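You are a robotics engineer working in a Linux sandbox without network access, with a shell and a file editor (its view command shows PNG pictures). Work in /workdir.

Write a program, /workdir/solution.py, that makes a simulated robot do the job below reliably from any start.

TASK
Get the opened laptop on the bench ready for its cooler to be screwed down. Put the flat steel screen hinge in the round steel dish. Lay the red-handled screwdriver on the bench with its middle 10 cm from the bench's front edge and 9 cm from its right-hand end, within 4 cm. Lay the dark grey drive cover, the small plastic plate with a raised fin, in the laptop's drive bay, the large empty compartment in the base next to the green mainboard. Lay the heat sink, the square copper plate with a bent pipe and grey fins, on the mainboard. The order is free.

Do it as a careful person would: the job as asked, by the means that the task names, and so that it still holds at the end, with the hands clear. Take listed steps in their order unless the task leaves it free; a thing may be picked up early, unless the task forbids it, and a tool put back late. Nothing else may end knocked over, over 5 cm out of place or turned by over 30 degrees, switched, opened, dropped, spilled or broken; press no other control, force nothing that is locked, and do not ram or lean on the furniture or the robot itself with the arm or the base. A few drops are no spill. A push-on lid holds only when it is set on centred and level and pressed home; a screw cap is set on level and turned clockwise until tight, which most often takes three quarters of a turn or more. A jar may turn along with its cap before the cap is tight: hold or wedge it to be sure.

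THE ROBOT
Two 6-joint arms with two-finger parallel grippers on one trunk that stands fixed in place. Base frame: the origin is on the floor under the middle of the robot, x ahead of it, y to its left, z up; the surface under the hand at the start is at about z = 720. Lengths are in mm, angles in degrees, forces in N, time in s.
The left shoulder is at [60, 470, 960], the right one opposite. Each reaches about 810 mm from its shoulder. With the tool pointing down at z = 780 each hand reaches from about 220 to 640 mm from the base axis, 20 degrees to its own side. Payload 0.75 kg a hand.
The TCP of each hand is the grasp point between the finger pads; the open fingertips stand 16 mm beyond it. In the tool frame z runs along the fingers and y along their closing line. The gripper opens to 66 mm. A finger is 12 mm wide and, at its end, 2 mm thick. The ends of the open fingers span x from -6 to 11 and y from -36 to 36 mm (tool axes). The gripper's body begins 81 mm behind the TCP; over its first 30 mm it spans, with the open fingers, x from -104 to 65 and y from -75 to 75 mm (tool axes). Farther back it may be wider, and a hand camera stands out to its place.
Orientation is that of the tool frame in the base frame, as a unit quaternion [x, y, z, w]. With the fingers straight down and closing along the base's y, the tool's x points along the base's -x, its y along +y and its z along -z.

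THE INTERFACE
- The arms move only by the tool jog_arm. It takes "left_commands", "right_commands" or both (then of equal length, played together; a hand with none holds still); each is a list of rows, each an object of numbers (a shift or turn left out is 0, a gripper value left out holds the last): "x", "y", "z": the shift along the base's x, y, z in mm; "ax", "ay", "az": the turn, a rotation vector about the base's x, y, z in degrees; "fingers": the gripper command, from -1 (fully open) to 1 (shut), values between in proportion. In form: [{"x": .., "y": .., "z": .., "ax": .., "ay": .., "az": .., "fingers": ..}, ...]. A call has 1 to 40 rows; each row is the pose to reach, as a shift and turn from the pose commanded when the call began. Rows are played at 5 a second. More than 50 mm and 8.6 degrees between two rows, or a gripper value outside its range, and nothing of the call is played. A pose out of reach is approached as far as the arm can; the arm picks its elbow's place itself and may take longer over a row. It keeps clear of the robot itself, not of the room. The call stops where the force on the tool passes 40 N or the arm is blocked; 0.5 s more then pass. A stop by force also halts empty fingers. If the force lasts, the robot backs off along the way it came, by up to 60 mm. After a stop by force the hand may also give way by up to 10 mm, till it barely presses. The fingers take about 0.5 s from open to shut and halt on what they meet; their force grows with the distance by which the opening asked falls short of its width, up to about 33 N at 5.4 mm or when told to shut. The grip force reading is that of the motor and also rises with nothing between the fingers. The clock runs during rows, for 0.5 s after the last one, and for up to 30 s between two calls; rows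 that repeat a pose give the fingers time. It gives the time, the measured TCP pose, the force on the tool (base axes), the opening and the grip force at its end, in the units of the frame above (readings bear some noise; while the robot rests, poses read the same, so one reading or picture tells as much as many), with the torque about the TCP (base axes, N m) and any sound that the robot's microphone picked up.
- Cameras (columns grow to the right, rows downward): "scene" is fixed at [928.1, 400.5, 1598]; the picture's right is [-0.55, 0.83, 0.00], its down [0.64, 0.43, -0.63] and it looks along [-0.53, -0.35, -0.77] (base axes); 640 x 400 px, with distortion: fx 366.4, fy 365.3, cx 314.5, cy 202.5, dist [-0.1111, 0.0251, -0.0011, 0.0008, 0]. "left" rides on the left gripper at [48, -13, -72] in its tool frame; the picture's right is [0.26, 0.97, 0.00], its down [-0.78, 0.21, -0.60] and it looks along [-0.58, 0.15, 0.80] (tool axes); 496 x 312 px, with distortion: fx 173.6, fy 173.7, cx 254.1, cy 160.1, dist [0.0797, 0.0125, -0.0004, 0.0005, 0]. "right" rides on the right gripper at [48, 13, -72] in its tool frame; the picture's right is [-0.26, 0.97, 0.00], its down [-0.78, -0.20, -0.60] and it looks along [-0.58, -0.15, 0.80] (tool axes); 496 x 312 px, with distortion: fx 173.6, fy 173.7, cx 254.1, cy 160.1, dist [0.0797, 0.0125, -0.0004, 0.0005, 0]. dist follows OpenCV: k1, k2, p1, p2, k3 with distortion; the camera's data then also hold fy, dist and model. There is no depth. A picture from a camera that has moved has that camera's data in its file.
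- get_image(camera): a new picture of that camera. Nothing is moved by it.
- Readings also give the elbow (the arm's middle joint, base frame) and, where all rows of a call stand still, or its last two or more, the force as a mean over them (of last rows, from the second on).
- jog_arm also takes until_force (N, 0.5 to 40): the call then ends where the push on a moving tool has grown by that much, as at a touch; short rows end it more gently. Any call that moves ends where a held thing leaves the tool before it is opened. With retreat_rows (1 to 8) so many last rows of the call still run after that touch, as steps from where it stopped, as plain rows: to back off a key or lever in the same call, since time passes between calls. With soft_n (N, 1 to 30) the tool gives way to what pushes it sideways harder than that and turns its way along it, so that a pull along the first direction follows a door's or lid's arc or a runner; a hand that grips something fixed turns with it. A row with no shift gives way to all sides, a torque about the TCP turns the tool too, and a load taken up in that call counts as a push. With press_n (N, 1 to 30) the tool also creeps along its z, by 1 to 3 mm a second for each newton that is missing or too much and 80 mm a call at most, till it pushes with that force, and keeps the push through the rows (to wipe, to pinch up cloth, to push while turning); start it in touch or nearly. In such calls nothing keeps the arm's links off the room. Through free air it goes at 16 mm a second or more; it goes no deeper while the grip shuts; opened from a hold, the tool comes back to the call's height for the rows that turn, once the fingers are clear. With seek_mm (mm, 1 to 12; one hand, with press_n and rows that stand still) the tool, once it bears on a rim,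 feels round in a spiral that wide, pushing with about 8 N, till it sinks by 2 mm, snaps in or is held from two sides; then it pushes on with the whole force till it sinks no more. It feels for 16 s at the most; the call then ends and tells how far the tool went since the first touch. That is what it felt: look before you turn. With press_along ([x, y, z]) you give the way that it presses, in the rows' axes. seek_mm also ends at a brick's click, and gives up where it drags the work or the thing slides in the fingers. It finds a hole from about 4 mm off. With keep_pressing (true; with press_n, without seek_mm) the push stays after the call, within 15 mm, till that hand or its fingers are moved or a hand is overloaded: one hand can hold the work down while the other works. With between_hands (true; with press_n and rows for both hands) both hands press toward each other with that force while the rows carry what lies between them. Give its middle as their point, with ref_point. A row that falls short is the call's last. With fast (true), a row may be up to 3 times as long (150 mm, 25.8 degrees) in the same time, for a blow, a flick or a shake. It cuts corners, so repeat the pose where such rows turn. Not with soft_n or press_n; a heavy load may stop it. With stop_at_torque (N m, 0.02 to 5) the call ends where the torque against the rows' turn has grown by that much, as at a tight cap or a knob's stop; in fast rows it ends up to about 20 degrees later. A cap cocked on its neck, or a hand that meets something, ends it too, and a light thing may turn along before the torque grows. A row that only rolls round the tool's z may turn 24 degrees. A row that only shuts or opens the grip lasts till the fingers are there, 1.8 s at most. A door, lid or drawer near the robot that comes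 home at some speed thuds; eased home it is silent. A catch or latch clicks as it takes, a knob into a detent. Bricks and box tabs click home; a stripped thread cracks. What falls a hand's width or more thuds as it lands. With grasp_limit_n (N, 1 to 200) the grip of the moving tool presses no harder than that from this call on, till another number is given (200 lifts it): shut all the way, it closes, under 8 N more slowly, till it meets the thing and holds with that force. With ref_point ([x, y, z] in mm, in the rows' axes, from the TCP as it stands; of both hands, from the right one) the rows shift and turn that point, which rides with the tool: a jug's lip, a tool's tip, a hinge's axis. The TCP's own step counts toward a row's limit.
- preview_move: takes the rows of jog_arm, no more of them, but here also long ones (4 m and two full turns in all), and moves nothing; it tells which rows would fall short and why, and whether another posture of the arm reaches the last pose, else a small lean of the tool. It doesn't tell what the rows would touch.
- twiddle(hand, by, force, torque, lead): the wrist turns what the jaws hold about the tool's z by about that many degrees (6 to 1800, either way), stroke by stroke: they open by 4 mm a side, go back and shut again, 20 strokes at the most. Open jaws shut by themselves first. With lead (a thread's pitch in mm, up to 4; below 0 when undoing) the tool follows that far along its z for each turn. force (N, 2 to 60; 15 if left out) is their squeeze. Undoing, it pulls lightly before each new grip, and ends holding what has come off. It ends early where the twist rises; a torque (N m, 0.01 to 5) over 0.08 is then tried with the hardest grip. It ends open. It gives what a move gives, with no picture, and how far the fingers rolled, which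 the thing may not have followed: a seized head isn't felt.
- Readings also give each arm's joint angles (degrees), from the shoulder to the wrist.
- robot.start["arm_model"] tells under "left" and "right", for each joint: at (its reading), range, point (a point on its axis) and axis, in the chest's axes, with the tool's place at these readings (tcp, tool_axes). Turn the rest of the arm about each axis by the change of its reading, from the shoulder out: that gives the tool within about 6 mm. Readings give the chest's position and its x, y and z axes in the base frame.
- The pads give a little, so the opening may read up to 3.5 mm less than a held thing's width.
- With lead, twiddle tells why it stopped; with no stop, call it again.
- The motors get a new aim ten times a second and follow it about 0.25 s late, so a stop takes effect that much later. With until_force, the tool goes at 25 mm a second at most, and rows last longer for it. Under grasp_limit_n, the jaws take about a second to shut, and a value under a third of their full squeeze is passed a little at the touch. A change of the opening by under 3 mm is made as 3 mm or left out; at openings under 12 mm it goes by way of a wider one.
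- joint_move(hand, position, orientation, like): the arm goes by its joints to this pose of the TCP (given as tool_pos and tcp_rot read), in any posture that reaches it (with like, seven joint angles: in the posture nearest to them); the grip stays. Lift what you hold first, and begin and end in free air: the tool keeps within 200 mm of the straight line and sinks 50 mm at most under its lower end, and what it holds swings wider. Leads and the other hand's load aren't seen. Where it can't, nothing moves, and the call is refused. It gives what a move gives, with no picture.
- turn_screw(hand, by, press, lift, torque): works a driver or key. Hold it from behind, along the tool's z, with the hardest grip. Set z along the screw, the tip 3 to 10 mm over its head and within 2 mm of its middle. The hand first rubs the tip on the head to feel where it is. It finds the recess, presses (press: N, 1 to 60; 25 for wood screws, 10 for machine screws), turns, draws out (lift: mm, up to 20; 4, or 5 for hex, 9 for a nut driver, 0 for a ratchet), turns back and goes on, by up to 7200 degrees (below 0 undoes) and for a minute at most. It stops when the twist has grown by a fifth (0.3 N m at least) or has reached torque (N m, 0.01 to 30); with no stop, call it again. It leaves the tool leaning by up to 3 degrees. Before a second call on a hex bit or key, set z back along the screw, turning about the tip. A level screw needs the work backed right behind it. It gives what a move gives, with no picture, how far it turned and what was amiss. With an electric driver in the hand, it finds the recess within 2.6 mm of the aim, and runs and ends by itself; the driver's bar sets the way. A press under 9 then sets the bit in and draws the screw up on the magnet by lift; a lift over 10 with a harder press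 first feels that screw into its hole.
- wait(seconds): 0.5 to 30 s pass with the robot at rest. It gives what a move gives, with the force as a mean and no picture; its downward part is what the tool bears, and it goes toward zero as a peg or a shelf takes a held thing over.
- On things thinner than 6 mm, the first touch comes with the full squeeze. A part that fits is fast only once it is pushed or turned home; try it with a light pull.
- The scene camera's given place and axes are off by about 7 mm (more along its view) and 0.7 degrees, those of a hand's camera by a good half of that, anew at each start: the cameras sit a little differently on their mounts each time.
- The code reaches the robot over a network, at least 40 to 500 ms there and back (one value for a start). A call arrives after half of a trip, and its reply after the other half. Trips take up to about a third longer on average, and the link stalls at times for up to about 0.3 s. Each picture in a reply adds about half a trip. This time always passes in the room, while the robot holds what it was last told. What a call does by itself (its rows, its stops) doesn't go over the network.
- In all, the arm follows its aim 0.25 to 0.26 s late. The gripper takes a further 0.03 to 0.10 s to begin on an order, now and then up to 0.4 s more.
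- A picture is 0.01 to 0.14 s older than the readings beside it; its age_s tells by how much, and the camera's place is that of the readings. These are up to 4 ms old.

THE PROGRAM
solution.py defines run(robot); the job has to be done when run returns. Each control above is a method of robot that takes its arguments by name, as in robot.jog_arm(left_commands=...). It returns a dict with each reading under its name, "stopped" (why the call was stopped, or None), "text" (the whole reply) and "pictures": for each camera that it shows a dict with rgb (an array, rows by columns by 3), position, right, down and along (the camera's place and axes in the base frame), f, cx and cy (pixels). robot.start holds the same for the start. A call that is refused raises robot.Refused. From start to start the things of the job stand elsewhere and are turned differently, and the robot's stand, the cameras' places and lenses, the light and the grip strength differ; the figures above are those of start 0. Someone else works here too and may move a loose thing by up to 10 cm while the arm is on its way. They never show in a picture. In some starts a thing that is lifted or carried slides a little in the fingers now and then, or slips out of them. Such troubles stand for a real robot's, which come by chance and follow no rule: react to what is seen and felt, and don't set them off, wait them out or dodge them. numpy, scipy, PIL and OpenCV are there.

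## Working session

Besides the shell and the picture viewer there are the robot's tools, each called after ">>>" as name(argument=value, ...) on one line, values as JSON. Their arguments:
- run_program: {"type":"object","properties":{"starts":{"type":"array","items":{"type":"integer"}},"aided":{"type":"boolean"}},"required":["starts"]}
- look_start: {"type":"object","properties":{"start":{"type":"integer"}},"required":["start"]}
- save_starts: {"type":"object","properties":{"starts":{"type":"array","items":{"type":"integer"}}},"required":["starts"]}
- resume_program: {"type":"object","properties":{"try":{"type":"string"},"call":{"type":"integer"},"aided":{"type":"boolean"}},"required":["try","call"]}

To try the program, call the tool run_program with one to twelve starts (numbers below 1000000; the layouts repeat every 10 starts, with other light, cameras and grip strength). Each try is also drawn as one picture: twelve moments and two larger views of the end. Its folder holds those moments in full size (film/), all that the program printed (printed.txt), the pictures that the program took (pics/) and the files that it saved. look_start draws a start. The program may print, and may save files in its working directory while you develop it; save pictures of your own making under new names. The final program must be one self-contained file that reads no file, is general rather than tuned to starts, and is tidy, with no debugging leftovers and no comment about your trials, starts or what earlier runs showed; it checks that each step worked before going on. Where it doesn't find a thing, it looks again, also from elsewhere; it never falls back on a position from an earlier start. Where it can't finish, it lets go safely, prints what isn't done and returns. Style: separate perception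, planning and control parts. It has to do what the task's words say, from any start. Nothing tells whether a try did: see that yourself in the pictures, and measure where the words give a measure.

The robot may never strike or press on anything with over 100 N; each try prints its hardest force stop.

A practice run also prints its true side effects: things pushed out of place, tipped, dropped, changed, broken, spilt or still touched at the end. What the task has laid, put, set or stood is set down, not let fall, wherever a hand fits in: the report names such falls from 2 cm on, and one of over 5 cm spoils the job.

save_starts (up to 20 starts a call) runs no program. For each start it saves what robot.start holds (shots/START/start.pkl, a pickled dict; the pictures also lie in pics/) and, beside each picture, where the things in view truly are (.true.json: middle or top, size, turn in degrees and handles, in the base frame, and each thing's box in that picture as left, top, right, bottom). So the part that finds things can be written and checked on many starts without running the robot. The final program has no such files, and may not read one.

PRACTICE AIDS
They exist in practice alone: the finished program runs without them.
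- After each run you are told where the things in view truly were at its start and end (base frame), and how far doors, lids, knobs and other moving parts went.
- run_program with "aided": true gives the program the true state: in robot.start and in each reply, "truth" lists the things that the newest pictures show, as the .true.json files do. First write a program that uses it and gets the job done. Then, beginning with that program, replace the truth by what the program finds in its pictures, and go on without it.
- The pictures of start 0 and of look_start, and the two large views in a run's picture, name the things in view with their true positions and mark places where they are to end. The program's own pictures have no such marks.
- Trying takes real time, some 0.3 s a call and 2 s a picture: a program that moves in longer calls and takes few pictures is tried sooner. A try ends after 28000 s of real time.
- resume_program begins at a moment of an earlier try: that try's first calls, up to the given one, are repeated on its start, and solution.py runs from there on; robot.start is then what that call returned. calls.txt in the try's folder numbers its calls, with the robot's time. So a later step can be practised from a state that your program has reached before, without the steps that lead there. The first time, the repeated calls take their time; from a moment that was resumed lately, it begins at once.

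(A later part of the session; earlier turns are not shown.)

View /workdir/dev/m.png

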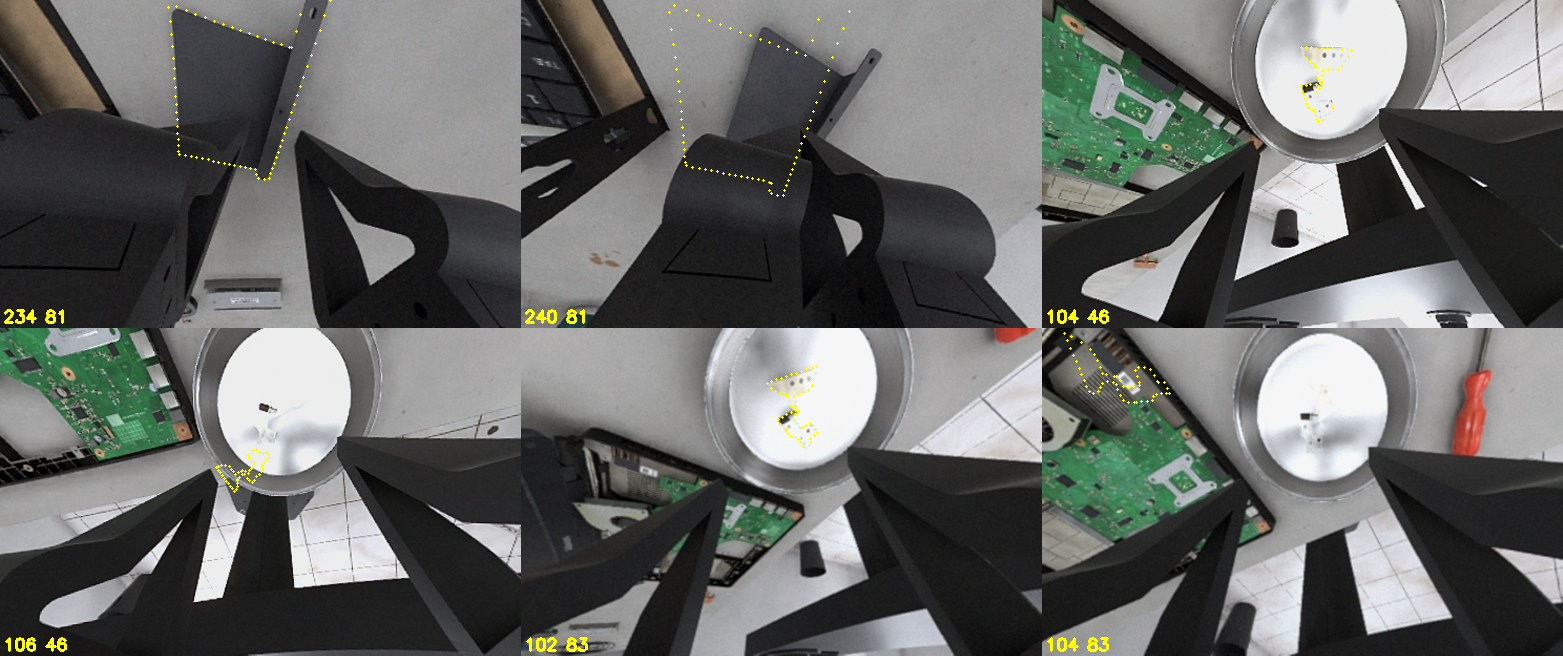

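```bash
cd /workdir/src; wc -l *; cat 70_job*
```

```text
   28 00_head.py
  233 10_geometry.py
   43 20_shapes.py
  177 21_things.py
   50 22_room.py
  128 30_picture.py
  113 31_board.py
  256 32_outline.py
   70 33_calib.py
   33 34_bench.py
  196 35_eyes.py
  177 50_plan.py
  127 51_tasks.py
  149 60_arm.py
  372 70_job.py
 2152 total
# ======================================================================================
# The job
# ======================================================================================

class Job:
    """Looks, moves one thing, and looks again, until each thing is seen at its place."""

    ATTEMPTS, ROUNDS = 6, 4
    # Views: the point in the laptop's frame, the camera's distance, the tool's yaw and its lean.
    BOARD_VIEWS = (((-30, -60), 250, 0, 0), ((-20, -50), 200, -50, 0), ((-30, -80), 180, 50, 20),
                   ((-10, -20), 220, 20, -10), ((-50, -90), 160, -20, 10), ((0, -40), 190, -85, 10),
                   ((-40, -70), 200, 85, 10), ((-10, -60), 170, 0, 35), ((-30, -60), 230, -35, 20))
    CORNER_VIEWS = (((-150, -450), 260, -50, -10), ((-130, -470), 230, 50, -10),
                    ((-170, -400), 280, 0, -10), ((-40, -520), 330, 20, -10),
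                    ((-170, -380), 260, -90, -10), ((0, -420), 250, 90, -10))
    # The yaws and leans from which a thing is examined, and the points of a search for a lost one.
    DIRECTIONS = ((0, -10), (-60, 20), (60, 20))
    SWEEP = ((-75, -110), (-20, 90), (-70, -290), (110, -290), (-70, -430), (110, -430),
             (-70, 290), (110, 290), (-70, 440), (110, 440), (-70, 590), (110, 590))

    def __init__(self, robot):
        self.link = Link(robot)
        start = robot.start
        chains = {hand: Chain(start["arm_model"][hand], start["chest position"]) for hand in HANDS}
        self.eyes = Eyes(self.link, chains)
        self.room = self.eyes.room
        self.arms = {hand: Arm(self.link, hand, self.eyes.calibration) for hand in HANDS}
        self.planners = {hand: Planner(hand, chains[hand], self.room, self.eyes.field_of_view(hand))
                         for hand in HANDS}
        dish_at_home = DishAtHome(self.room)
        self.tasks = [ScrewdriverToCorner(self.room, DishAside(self.room)), dish_at_home,
                      HingeIntoDish(self.room, dish_at_home), SinkOntoBoard(self.room),
                      CoverIntoBay(self.room)]
        self.undone = list(self.tasks)
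        self.parked, self.moves = set(), 0

    # ---- getting about

    def park(self, *hands):
        for hand in hands:
            if hand not in self.parked:
                self.drive(hand, self.arms[hand].rest)
                self.parked.add(hand)

    def drive(self, hand, joints, plan=None):
        """Takes a hand to a posture: open, or with the thing that it holds by the plan."""
        arm = self.arms[hand]
        opening = arm.opening if plan else FULL_OPENING
        path = self.planners[hand].route(arm.joints, joints, opening, plan)
        arm.follow(path, None if plan else opening)

    def go(self, hand, joints, plan=None):
        """The same, with the other hand out of its way."""
        self.park(HANDS[hand == HANDS[0]])
        self.parked.discard(hand)
        self.drive(hand, joints, plan)

    def go_to(self, hand, tool, plan=None):
        self.go(hand, self.arms[hand].chain.posture(tool)[0][0], plan)

    def look(self, hand, points, distance, **options):
        points = np.atleast_2d(points)
        self.go(hand, self.planners[hand].view(self.arms[hand].joints, points, distance, **options))
        return self.eyes.hand_picture(hand)

    def hand_for(self, point):
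        """The hand on that side; over the laptop, the one that is already at work."""
        at_work = [hand for hand in HANDS if hand not in self.parked]
        side = transform(inverse(self.room.laptop), point)[1]
        if len(at_work) == 1 and abs(side) < 170:
            return at_work[0]
        return "left" if side > 0 else "right"

    # ---- getting to know the room

    def survey(self):
        """Finds the laptop, calibrates both arms on it, and finds the bench and the things."""
        self.find_laptop()
        self.park(*HANDS)
        # What an arm hides at the start shows once it is parked, and the other way round.
        shots = [self.link.start["pictures"]["scene"], self.eyes.take("scene")]
        self.eyes.align_scene(shots)
        views, sides = {}, []
        for hand, side in zip(HANDS, transform(self.room.laptop, BESIDE_LAPTOP)):
            views[hand] = self.calibrate(hand)
            sides += [views[hand][-1], self.look(hand, side, 340, yaw=0, lean=0)]
        self.find_bench(views["right"])
        self.find_things([self.eyes.scene_picture(shot) for shot in shots], sides)

    def find_things(self, scenes, sides):
        """Notes where the things beside the laptop seem to lie, and where the dish first stood."""
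        overviews = scenes + [self.eyes.place_picture(picture) for picture in sides]
        for thing in (DISH, SINK, COVER, SCREWDRIVER):
            for place in self.eyes.guesses(thing, overviews)[:1]:
                self.room.places[thing] = place
        seen = self.room.dish_home = self.locate(DISH)
        for first in self.eyes.guesses(DISH, scenes, 1.15)[:1]:
            if 25 < apart(first, seen) < 130:
                self.room.dish_home = first

    def find_laptop(self):
        """Looks with each camera, and once more with the arms drawn back."""
        for _ in range(2):
            if any(self.eyes.find_laptop(camera) for camera in ("scene", *HANDS)):
                return
            for arm in self.arms.values():
                arm.follow(arm.chain.line(arm.joints, arm.rest, 35))
        raise Trouble("the laptop is not found")

    def find_bench(self, earlier):
        pictures = []
        for point, distance, yaw, lean in self.CORNER_VIEWS:
            middle = transform(self.room.laptop, (*point, 0))
            pictures.append(self.look("right", middle, distance, yaw=yaw, lean=lean))
            if len(pictures) >= 3 and self.eyes.find_bench(pictures, earlier):
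                return
        raise Trouble("the bench's corner is not found")

    def calibrate(self, hand):
        """Shows a hand's camera the mainboard from many sides, at last from over its own side."""
        self.park(hand)
        pictures, good = [self.eyes.hand_picture(hand)], 0
        for point, distance, yaw, lean in self.BOARD_VIEWS:
            middle = transform(self.room.laptop, (*point, BOARD_Z))
            pictures.append(self.look(hand, middle, distance, yaw=yaw, lean=lean))
            good += self.eyes.calibrate(pictures)
            self.planners[hand].field_of_view = self.eyes.field_of_view(hand)
            if good == 6:
                break
        if good < 3:
            raise Trouble(f"the {hand} hand's camera does not make out the mainboard")
        aside = transform(self.room.laptop, (-70, 200 if hand == "left" else -310, 0))
        pictures.append(self.look(hand, aside, 290, yaw=0, lean=0))
        self.eyes.calibrate(pictures)
        return pictures

    def check_laptop(self):
        """Looks whether the laptop is still where it was."""
        middle = transform(self.room.laptop, (*self.BOARD_VIEWS[0][0], BOARD_Z))
        self.eyes.follow_laptop(self.look(self.hand_for(middle), middle, 250, yaw=0, lean=0))

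    def views_of(self, thing, place, scale, directions):
        """Pictures of a thing's place from those of these yaws and leans that a hand gets to."""
        hand, points, pictures = self.hand_for(place[:3, 3]), transform(place, thing.corners), []
        for yaw, lean in directions:
            with suppress(Trouble):
                pictures.append(self.look(hand, points, scale * thing.viewing, yaw=yaw, lean=lean))
        return pictures

    def look_for(self, thing, place, scale, lean):
        """Looks once for a thing that lies flat near a place."""
        for picture in self.views_of(thing, place, scale, [(None, lean)]):
            if self.room.is_on_laptop(place):
                self.eyes.follow_laptop(picture)
            return self.eyes.find(thing, picture, place[:3, 3])
        return None

    def examine(self, thing, place):
        """Looks from several sides, widely and then closely, for a thing that may lie askew."""
        for scale, reach, strictness in ((1.4, 130, 0.8), (1.0, 45, 0.95)):
            pictures = self.views_of(thing, place, scale, self.DIRECTIONS)
            if not pictures:
                return None
            seen = self.eyes.askew_sighting(thing, pictures, place[:3, 3], reach, scale)
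            if seen is None or not seen.counts(strictness):
                return None
            place = self.room.laid(thing, seen.place)
        differences = transform(place, thing.corners) - transform(seen.place, thing.corners)
        self.room.places[thing] = place if norm(differences).max() < 6 else seen.place
        return self.room.places[thing]

    def findings(self, thing, is_in_doubt):
        """Looks for a thing in one way after another, the likeliest first."""
        sweep = [self.room.laid(thing, self.room.laptop @ pose((x, y, 0))) for x, y in self.SWEEP]
        last = self.room.places.get(thing, sweep[0])
        if is_in_doubt:
            yield self.examine(thing, last)
        yield self.look_for(thing, last, 1.0, 10)
        yield self.look_for(thing, last, 1.1, -10)
        if not is_in_doubt and thing is not DISH:
            yield self.examine(thing, last)
        self.room.places.pop(thing, None)
        self.park(*HANDS)
        for place in self.eyes.guesses(thing, [self.eyes.scene_picture()])[:2]:
            yield self.look_for(thing, place, 1.0, 10)
        for place in sorted(sweep, key=lambda place: apart(place, last)):
            yield self.look_for(thing, place, 1.2, 0)

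    def locate(self, thing, is_in_doubt=False):
        for place in self.findings(thing, is_in_doubt):
            if place is not None:
                return place
        raise Trouble(f"the {thing.name} is not found")

    # ---- moving a thing

    def plan(self, task, place):
        goals = task.goals()
        plans = [planner.grasp(task.thing, place, goals, self.arms[hand].joints, task.failed_plans)
                 for hand, planner in self.planners.items()] if goals else []
        plans = [plan for plan in plans if plan.cost < Planner.BARRED]
        if not plans:
            raise Trouble(f"no hand can move the {task.thing.name}")
        return min(plans, key=lambda plan: plan.cost + 5 * (plan.hand in self.parked))

    def approach(self, task, place):
        """Brings a hand over the thing, and follows it if it has been moved meanwhile."""
        has_stayed = False
        for _ in range(3):
            plan = self.plan(task, place)
            self.go_to(plan.hand, raised(place @ plan.reach, HOVER))
            seen = self.eyes.find(task.thing, self.eyes.hand_picture(plan.hand), place[:3, 3])
            if seen is not None and is_near(seen, place):
                return plan, seen
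            if seen is None and has_stayed:
                return plan, place
            earlier, place = place, self.locate(task.thing)
            has_stayed = is_near(place, earlier)
        raise Trouble(f"the {task.thing.name} does not stay where it was seen")

    def take(self, plan, place, is_wary):
        """Shuts the fingers on the thing; if wary, only after a last look from close by."""
        arm, thing, tool = self.arms[plan.hand], plan.thing, place @ plan.reach
        # The lower finger of a rolled hand rises as it shuts, so the hand follows it down.
        dip = (plan.opening - plan.grip.width) / 2 * abs(tool[2, 1])
        arm.move(raised(tool, dip + 14), opening=plan.opening)
        if is_wary and self.eyes.is_gone(thing, self.eyes.hand_picture(plan.hand), 6):
            raise Trouble(f"the {thing.name} has been moved")
        arm.lower(raised(tool, dip))
        if arm.miss(tool)[2] > dip + 10:
            raise Trouble(f"the fingers do not get round the {thing.name}")
        if dip > 1.5:
            arm.move(raised(arm.tool, -dip), opening=plan.grip.width + 4)
        arm.set_fingers(0)
        if arm.is_empty or not plan.fits(arm.opening):
            raise Trouble(f"the fingers missed the {thing.name}")
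        plan.hold = plan.hold @ inverse(tool) @ arm.tool

    def held(self, plan):
        """The pose of the thing between the fingers."""
        return self.arms[plan.hand].tool @ inverse(plan.hold)

    def check_hold(self, plan):
        if self.arms[plan.hand].is_empty:
            raise Trouble(f"the {plan.thing.name} has slipped")

    def carry(self, plan, goal):
        """Takes the held thing to over its goal."""
        self.go_to(plan.hand, raised(goal @ plan.hold, HOVER), plan)
        self.check_hold(plan)

    def lay(self, plan, goal):
        arm, tool = self.arms[plan.hand], goal @ plan.hold
        arm.move(raised(tool, 22))
        arm.lower(tool)
        self.check_hold(plan)

    def deliver(self, plan):
        """Lifts the held thing and lays it at its goal, unless the dish there has been moved."""
        arm = self.arms[plan.hand]
        arm.move(raised(arm.tool, HOVER))
        if self.eyes.has_tipped(plan.thing, self.eyes.hand_picture(plan.hand), arm.tool, plan.hold):
            raise Trouble(f"the {plan.thing.name} has tipped between the fingers")
        self.carry(plan, plan.goal)
        if plan.thing in (HINGE, SCREWDRIVER):
            picture = self.eyes.hand_picture(plan.hand).without(plan.thing.bodies(self.held(plan)))
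            if self.eyes.is_gone(DISH, picture, 10):
                raise Trouble("the dish has been moved")
        self.lay(plan, plan.goal)

    def drag(self, plan):
        arm, tool = self.arms[plan.hand], plan.goal @ plan.hold
        for _ in range(3):
            arm.move(tool, 8)
            if norm(arm.miss(tool)[:2]) < 2:
                break

    def put_back(self, plan, place):
        """Sets a thing that hangs in the air down where it came from, or else right below."""
        try:
            self.carry(plan, place)
        except Trouble:
            self.check_hold(plan)
            place = self.room.laid(plan.thing, self.held(plan))
        self.lay(plan, place)

    def let_go(self, plan, place):
        arm = self.arms[plan.hand]
        self.room.places[plan.thing] = self.room.laid(plan.thing, place)
        arm.set_fingers(max(plan.grip.loose, arm.opening + 8))
        arm.move(raised(arm.tool, HOVER))

    def break_off(self, task, plan, start):
        """Ends a move that went wrong, and notes where to look for the thing."""
        arm, place = self.arms[plan.hand], self.held(plan)
        if not arm.is_empty:
            task.failed_plans.append(plan)
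            if place[2, 3] > self.room.laid(plan.thing, place)[2, 3] + 18:
                with suppress(Trouble):
                    self.put_back(plan, start)
                place = self.held(plan)
        if arm.is_empty and plan.thing is not DISH:
            # A thing that slips lands a little way back along the hand's path.
            back = start[:3, 3] - place[:3, 3]
            task.has_fallen, place = True, shifted(place, back * min(1, 45 / (norm(back) + 1)))
        self.let_go(plan, place)

    def move_thing(self, task, place):
        plan, place = self.approach(task, place)
        self.moves += 1
        try:
            self.take(plan, place, is_wary=not task.failed_plans)
        except Trouble:
            task.failed_plans.append(plan)
            self.let_go(plan, place)
            raise
        try:
            (self.drag if plan.thing is DISH else self.deliver)(plan)
        except Trouble:
            self.break_off(task, plan, place)
            raise
        task.has_fallen = False
        self.let_go(plan, self.held(plan))

    # ---- the tasks

    def do(self, task):
        """Works at a task till its thing is seen at its place, laid and not fallen there."""
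        for attempts_left in reversed(range(self.ATTEMPTS + 1)):
            try:
                place = self.locate(task.thing, task.is_in_doubt)
                task.is_in_doubt = False
                if task.is_done(place) and not (task.has_fallen and attempts_left):
                    return True
                is_prepared = task.preparation is None or self.do(task.preparation)
                if not is_prepared and DISH not in self.room.places:
                    return False
                if 0 < attempts_left < self.ATTEMPTS:
                    self.check_laptop()
                if attempts_left:
                    self.move_thing(task, place)
            except Trouble as trouble:
                print(f"{task.thing.name}: {trouble}")
                if task.thing not in self.room.places:
                    return False
                task.is_in_doubt = task.thing is not DISH
        return False

    def work(self):
        """Goes through the tasks until a whole round has moved nothing."""
        if self.room.dish_home is None:
            self.survey()
        for _ in range(self.ROUNDS):
            moves = self.moves
            self.undone = [task for task in self.tasks if not self.do(task)]
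            if self.moves == moves:
                break
        self.park(*HANDS)

    def run(self):
        for _ in range(3):
            try:
                self.work()
                break
            except Trouble as trouble:
                print(trouble)
        undone = "; ".join(task.wording for task in self.undone)
        print(f"Not done: {undone}." if undone else "All four things are at their places.")


def run(robot):
    Job(robot).run()
```

```bash
cd /workdir/src; cat 35_eyes*
```

```text
# ======================================================================================
# Perception: what the job asks of the cameras
# ======================================================================================

WORKSPACE = flat_pose(450, 50, 0)  # the middle of what both hands reach
BESIDE_LAPTOP = ((50, 330, 0), (50, -330, 0))


class Eyes:
    """Takes pictures with their cameras' places put right, and finds things in them."""

    def __init__(self, link, chains):
        self.link, self.board = link, BoardFinder()
        shots = link.start["pictures"]
        self.given_mounts = {hand: inverse(link.tool(hand)) @ camera_frame(shots[hand])
                             for hand in HANDS}
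        self.calibration = Calibration(chains, self.given_mounts, None)
        self.room = Room(None)
        self.scene_laptop = None

    def take(self, camera):
        return self.link.call("get_image", camera=camera)["pictures"][camera]

    def laptop_in(self, shots):
        """The laptop's rough pose by the shot that shows its board best, or None."""
        matches = [self.board.outline_match(Picture(shot), WORKSPACE, 300, np.arange(-24, 25, 2))
                   for shot in shots]
        place, share = max(matches, key=lambda match: match[1])
        return place if share > 0.45 else None

    def find_laptop(self, camera):
        """Finds the laptop roughly with a camera; tells whether it did."""
        self.room.laptop = self.calibration.laptop = self.laptop_in([self.take(camera)])
        return self.room.laptop is not None

    def align_scene(self, shots):
        """Notes where the scene camera sees the laptop."""
        seen = self.laptop_in(shots)
        self.scene_laptop = self.room.laptop if seen is None else seen

    def scene_picture(self, shot=None):
        """A picture of the scene camera, whose place is put right by where it saw the laptop."""
        picture = Picture(shot or self.take("scene"))
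        picture.frame = self.calibration.laptop @ inverse(self.scene_laptop) @ picture.frame
        picture.hide(LAPTOP_LID.on(self.room.laptop).corners, 0)
        return picture

    def hand_picture(self, hand):
        data = self.take(hand)
        tool = camera_frame(data) @ inverse(self.given_mounts[hand])
        joints = self.calibration.chains[hand].solve(tool, self.link.joints(hand))[0][0]
        return self.place_picture(Picture(data, hand, joints))

    def place_picture(self, picture):
        """Gives a hand's picture its calibrated place and masks the fingers."""
        picture.frame = self.calibration.camera(picture.hand, picture.joints)
        picture.clear[:] = 1
        self.hide_fingers(picture, self.calibration.tool(picture.hand, picture.joints),
                          self.link.opening(picture.hand))
        picture.hide(LAPTOP_LID.on(self.room.laptop).corners, 0)
        return picture

    @staticmethod
    def hide_fingers(picture, tool, opening):
        for part in both_fingers(FINGER, opening) + both_fingers(KNUCKLE, opening):
            picture.hide(transform(tool, part))

    def field_of_view(self, hand):
        """A picture in the tool's frame that tells what the camera sees past open fingers."""
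        picture = Picture(self.link.start["pictures"][hand])
        picture.frame = self.calibration.mount(hand)
        self.hide_fingers(picture, np.eye(4), FULL_OPENING)
        return picture

    def calibrate(self, pictures):
        """Learns from the newest of a hand's views of the mainboard; tells whether it showed."""
        picture = pictures[-1]
        if len(pictures) in (2, 4, 7):
            self.calibration.see_fingers(picture.hand, pictures)
        landmarks = self.board.measure(self.place_picture(picture), self.calibration.laptop)
        if landmarks is not None:
            self.calibration.add_view(picture, *landmarks)
            self.room.laptop = self.calibration.laptop
        return landmarks is not None

    def follow_laptop(self, picture):
        """Brings the laptop's place up to date where the mainboard shows."""
        first = self.room.laptop
        landmarks = self.board.measure(picture, first)
        if landmarks is not None:
            def misses(change):
                points = transform(first @ flat_pose(*change, 0), landmarks[0])
                return (picture.project(points) - landmarks[1]).ravel()

            self.room.laptop = first @ flat_pose(*least_squares(misses, np.zeros(3)).x, 0)

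    def find_bench(self, near, others):
        """Finds the bench's front right corner; tells whether both edges were clear.

        All pictures give the front edge's direction, those near the corner its place.
        """
        laptop = self.calibration.laptop
        for picture in near + others:
            self.place_picture(picture)
        # The front edge runs somewhere between the robot and the laptop.
        low, high = ROBOT_SLAB.size[0] / 2 - laptop[0, 3], -LAPTOP_BASE.size[0] / 2
        front, front_score = find_edge(near + others, laptop @ pose(((low + high) / 2, -200, 0)),
                                       (high - low) / 2, 400, np.arange(-6, 6.1, 0.5))
        end, end_score = find_edge(near, front @ flat_pose(180, -300, 90, 0), 300, 170)
        corner = find_edge(near, end @ flat_pose(110, 180, -90, 0), 10, 110)[0]
        if min(front_score, end_score) < 0.38:
            return False
        self.room.bench = corner @ pose((0, -110, 0))
        return True

    def surface_view(self, thing, picture, height):
        """The picture as it counts for a thing at this height: on the bench, only the bench."""
        if height > 0:
            return picture
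        others = [body for other, place in self.room.places.items() if other is not thing
                  and (thing, other) != (DISH, HINGE) for body in other.bodies(place)]
        return picture.without([LAPTOP_BASE.on(self.room.laptop).corners, *others])

    def candidates(self, thing, picture, centre, reach):
        """Sightings of a thing that lies flat on any surface within reach of a point."""
        def is_possible(points):
            is_sharp = picture.sharpness(points) * thing.grain > 0.75
            return is_sharp & self.room.may_lie(thing, points)

        grid = plane_grid(pose(centre), reach, reach, 5)
        grid = grid[is_possible(grid)]
        heights, found = self.room.heights(grid, thing), []
        for height in np.unique(heights):
            low, high = grid[heights == height, :2].min(0), grid[heights == height, :2].max(0)
            middle = flat_pose(*(low + high) / 2, 0, BENCH_Z + height)
            area = plane_grid(middle, *(high - low) / 2 + 5, thing.grain)
            allowed = is_possible(area) & (self.room.heights(area, thing) == height)
            view = self.surface_view(thing, picture, height)
            found += [refine_flat(look, view, place) for look in thing.looks
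                      for place in search_flat(look, view, area, allowed)]
        return [self.without_luck(seen) for seen in found]

    def without_luck(self, seen):
        luck = seen.look.luck if self.room.is_on_laptop(seen.place) else 0
        return replace(seen, quality=seen.quality - luck)

    def recheck(self, thing, picture):
        """The sighting of a thing at its noted place."""
        place = self.room.places[thing]
        if not self.room.is_askew(thing):
            picture = self.surface_view(thing, picture, self.room.heights(place[:3, 3], thing))
        return best_of(refine_flat(look, picture, place) for look in thing.looks)

    def find(self, thing, picture, centre, reach=130):
        """Notes and returns a thing's place near a point, or None; the noted one is favoured."""
        noted = [self.recheck(thing, picture)] if thing in self.room.places else []
        found = [replace(seen, quality=seen.quality + 0.05) for seen in noted if seen.counts(0.85)]
        if not any(seen.counts(1.3) or self.room.is_askew(thing) for seen in found):
            found += filter(Sighting.counts, self.candidates(thing, picture, centre, reach))
        if not found:
            return None
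        self.room.places[thing] = best_of(found).place
        return self.room.places[thing]

    def askew_sighting(self, thing, pictures, centre, reach, coarseness):
        """The best sighting in all these pictures of a thing near a point, which may lie tilted."""
        grain = coarseness * thing.grain
        area = plane_grid(flat_pose(*centre[:2], 0, BENCH_Z + 15), reach, reach, grain)
        found = [refine_tilted(look, pictures, place, 0.8) for look in thing.looks
                 for place in search_tilted(replace(look, grain=grain), pictures, area)]
        return best_of(self.without_luck(refine_tilted(seen.look, pictures, seen.place, 0.5))
                       for seen in ranked(map(self.without_luck, found))[:3])

    def is_gone(self, thing, picture, slack):
        """Tells whether a picture shows that a thing is this far or more off its noted place."""
        seen = self.recheck(thing, picture)
        is_there = seen.quality > 0.5 and apart(seen.place, self.room.places[thing]) < slack
        return seen.share > 0.15 and not is_there

    @staticmethod
    def has_tipped(thing, picture, tool, hold):
        """Tells whether a held thing's outline fits better when turned between the pads."""
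        turns = pose(turn=np.outer((0, -60, -45, -30, 30, 45, 60), (0, 1, 0)))
        level, *tipped = (refine_tilted(thing, [picture], place, 0.6)
                          for place in tool @ turns @ inverse(hold))
        return best_of(tipped).score > level.score + 0.08

    def guesses(self, thing, pictures, strictness=0.88):
        """Places beside the laptop where pictures from afar may show the thing, the best first."""
        base = LAPTOP_BASE.on(self.room.laptop).corners
        sides = transform(self.room.laptop, BESIDE_LAPTOP)
        found = [seen for picture in pictures for side in sides
                 for seen in self.candidates(thing, picture.without([base]), side, 200)]
        return [seen.place for seen in ranked(found) if seen.counts(strictness)]
```

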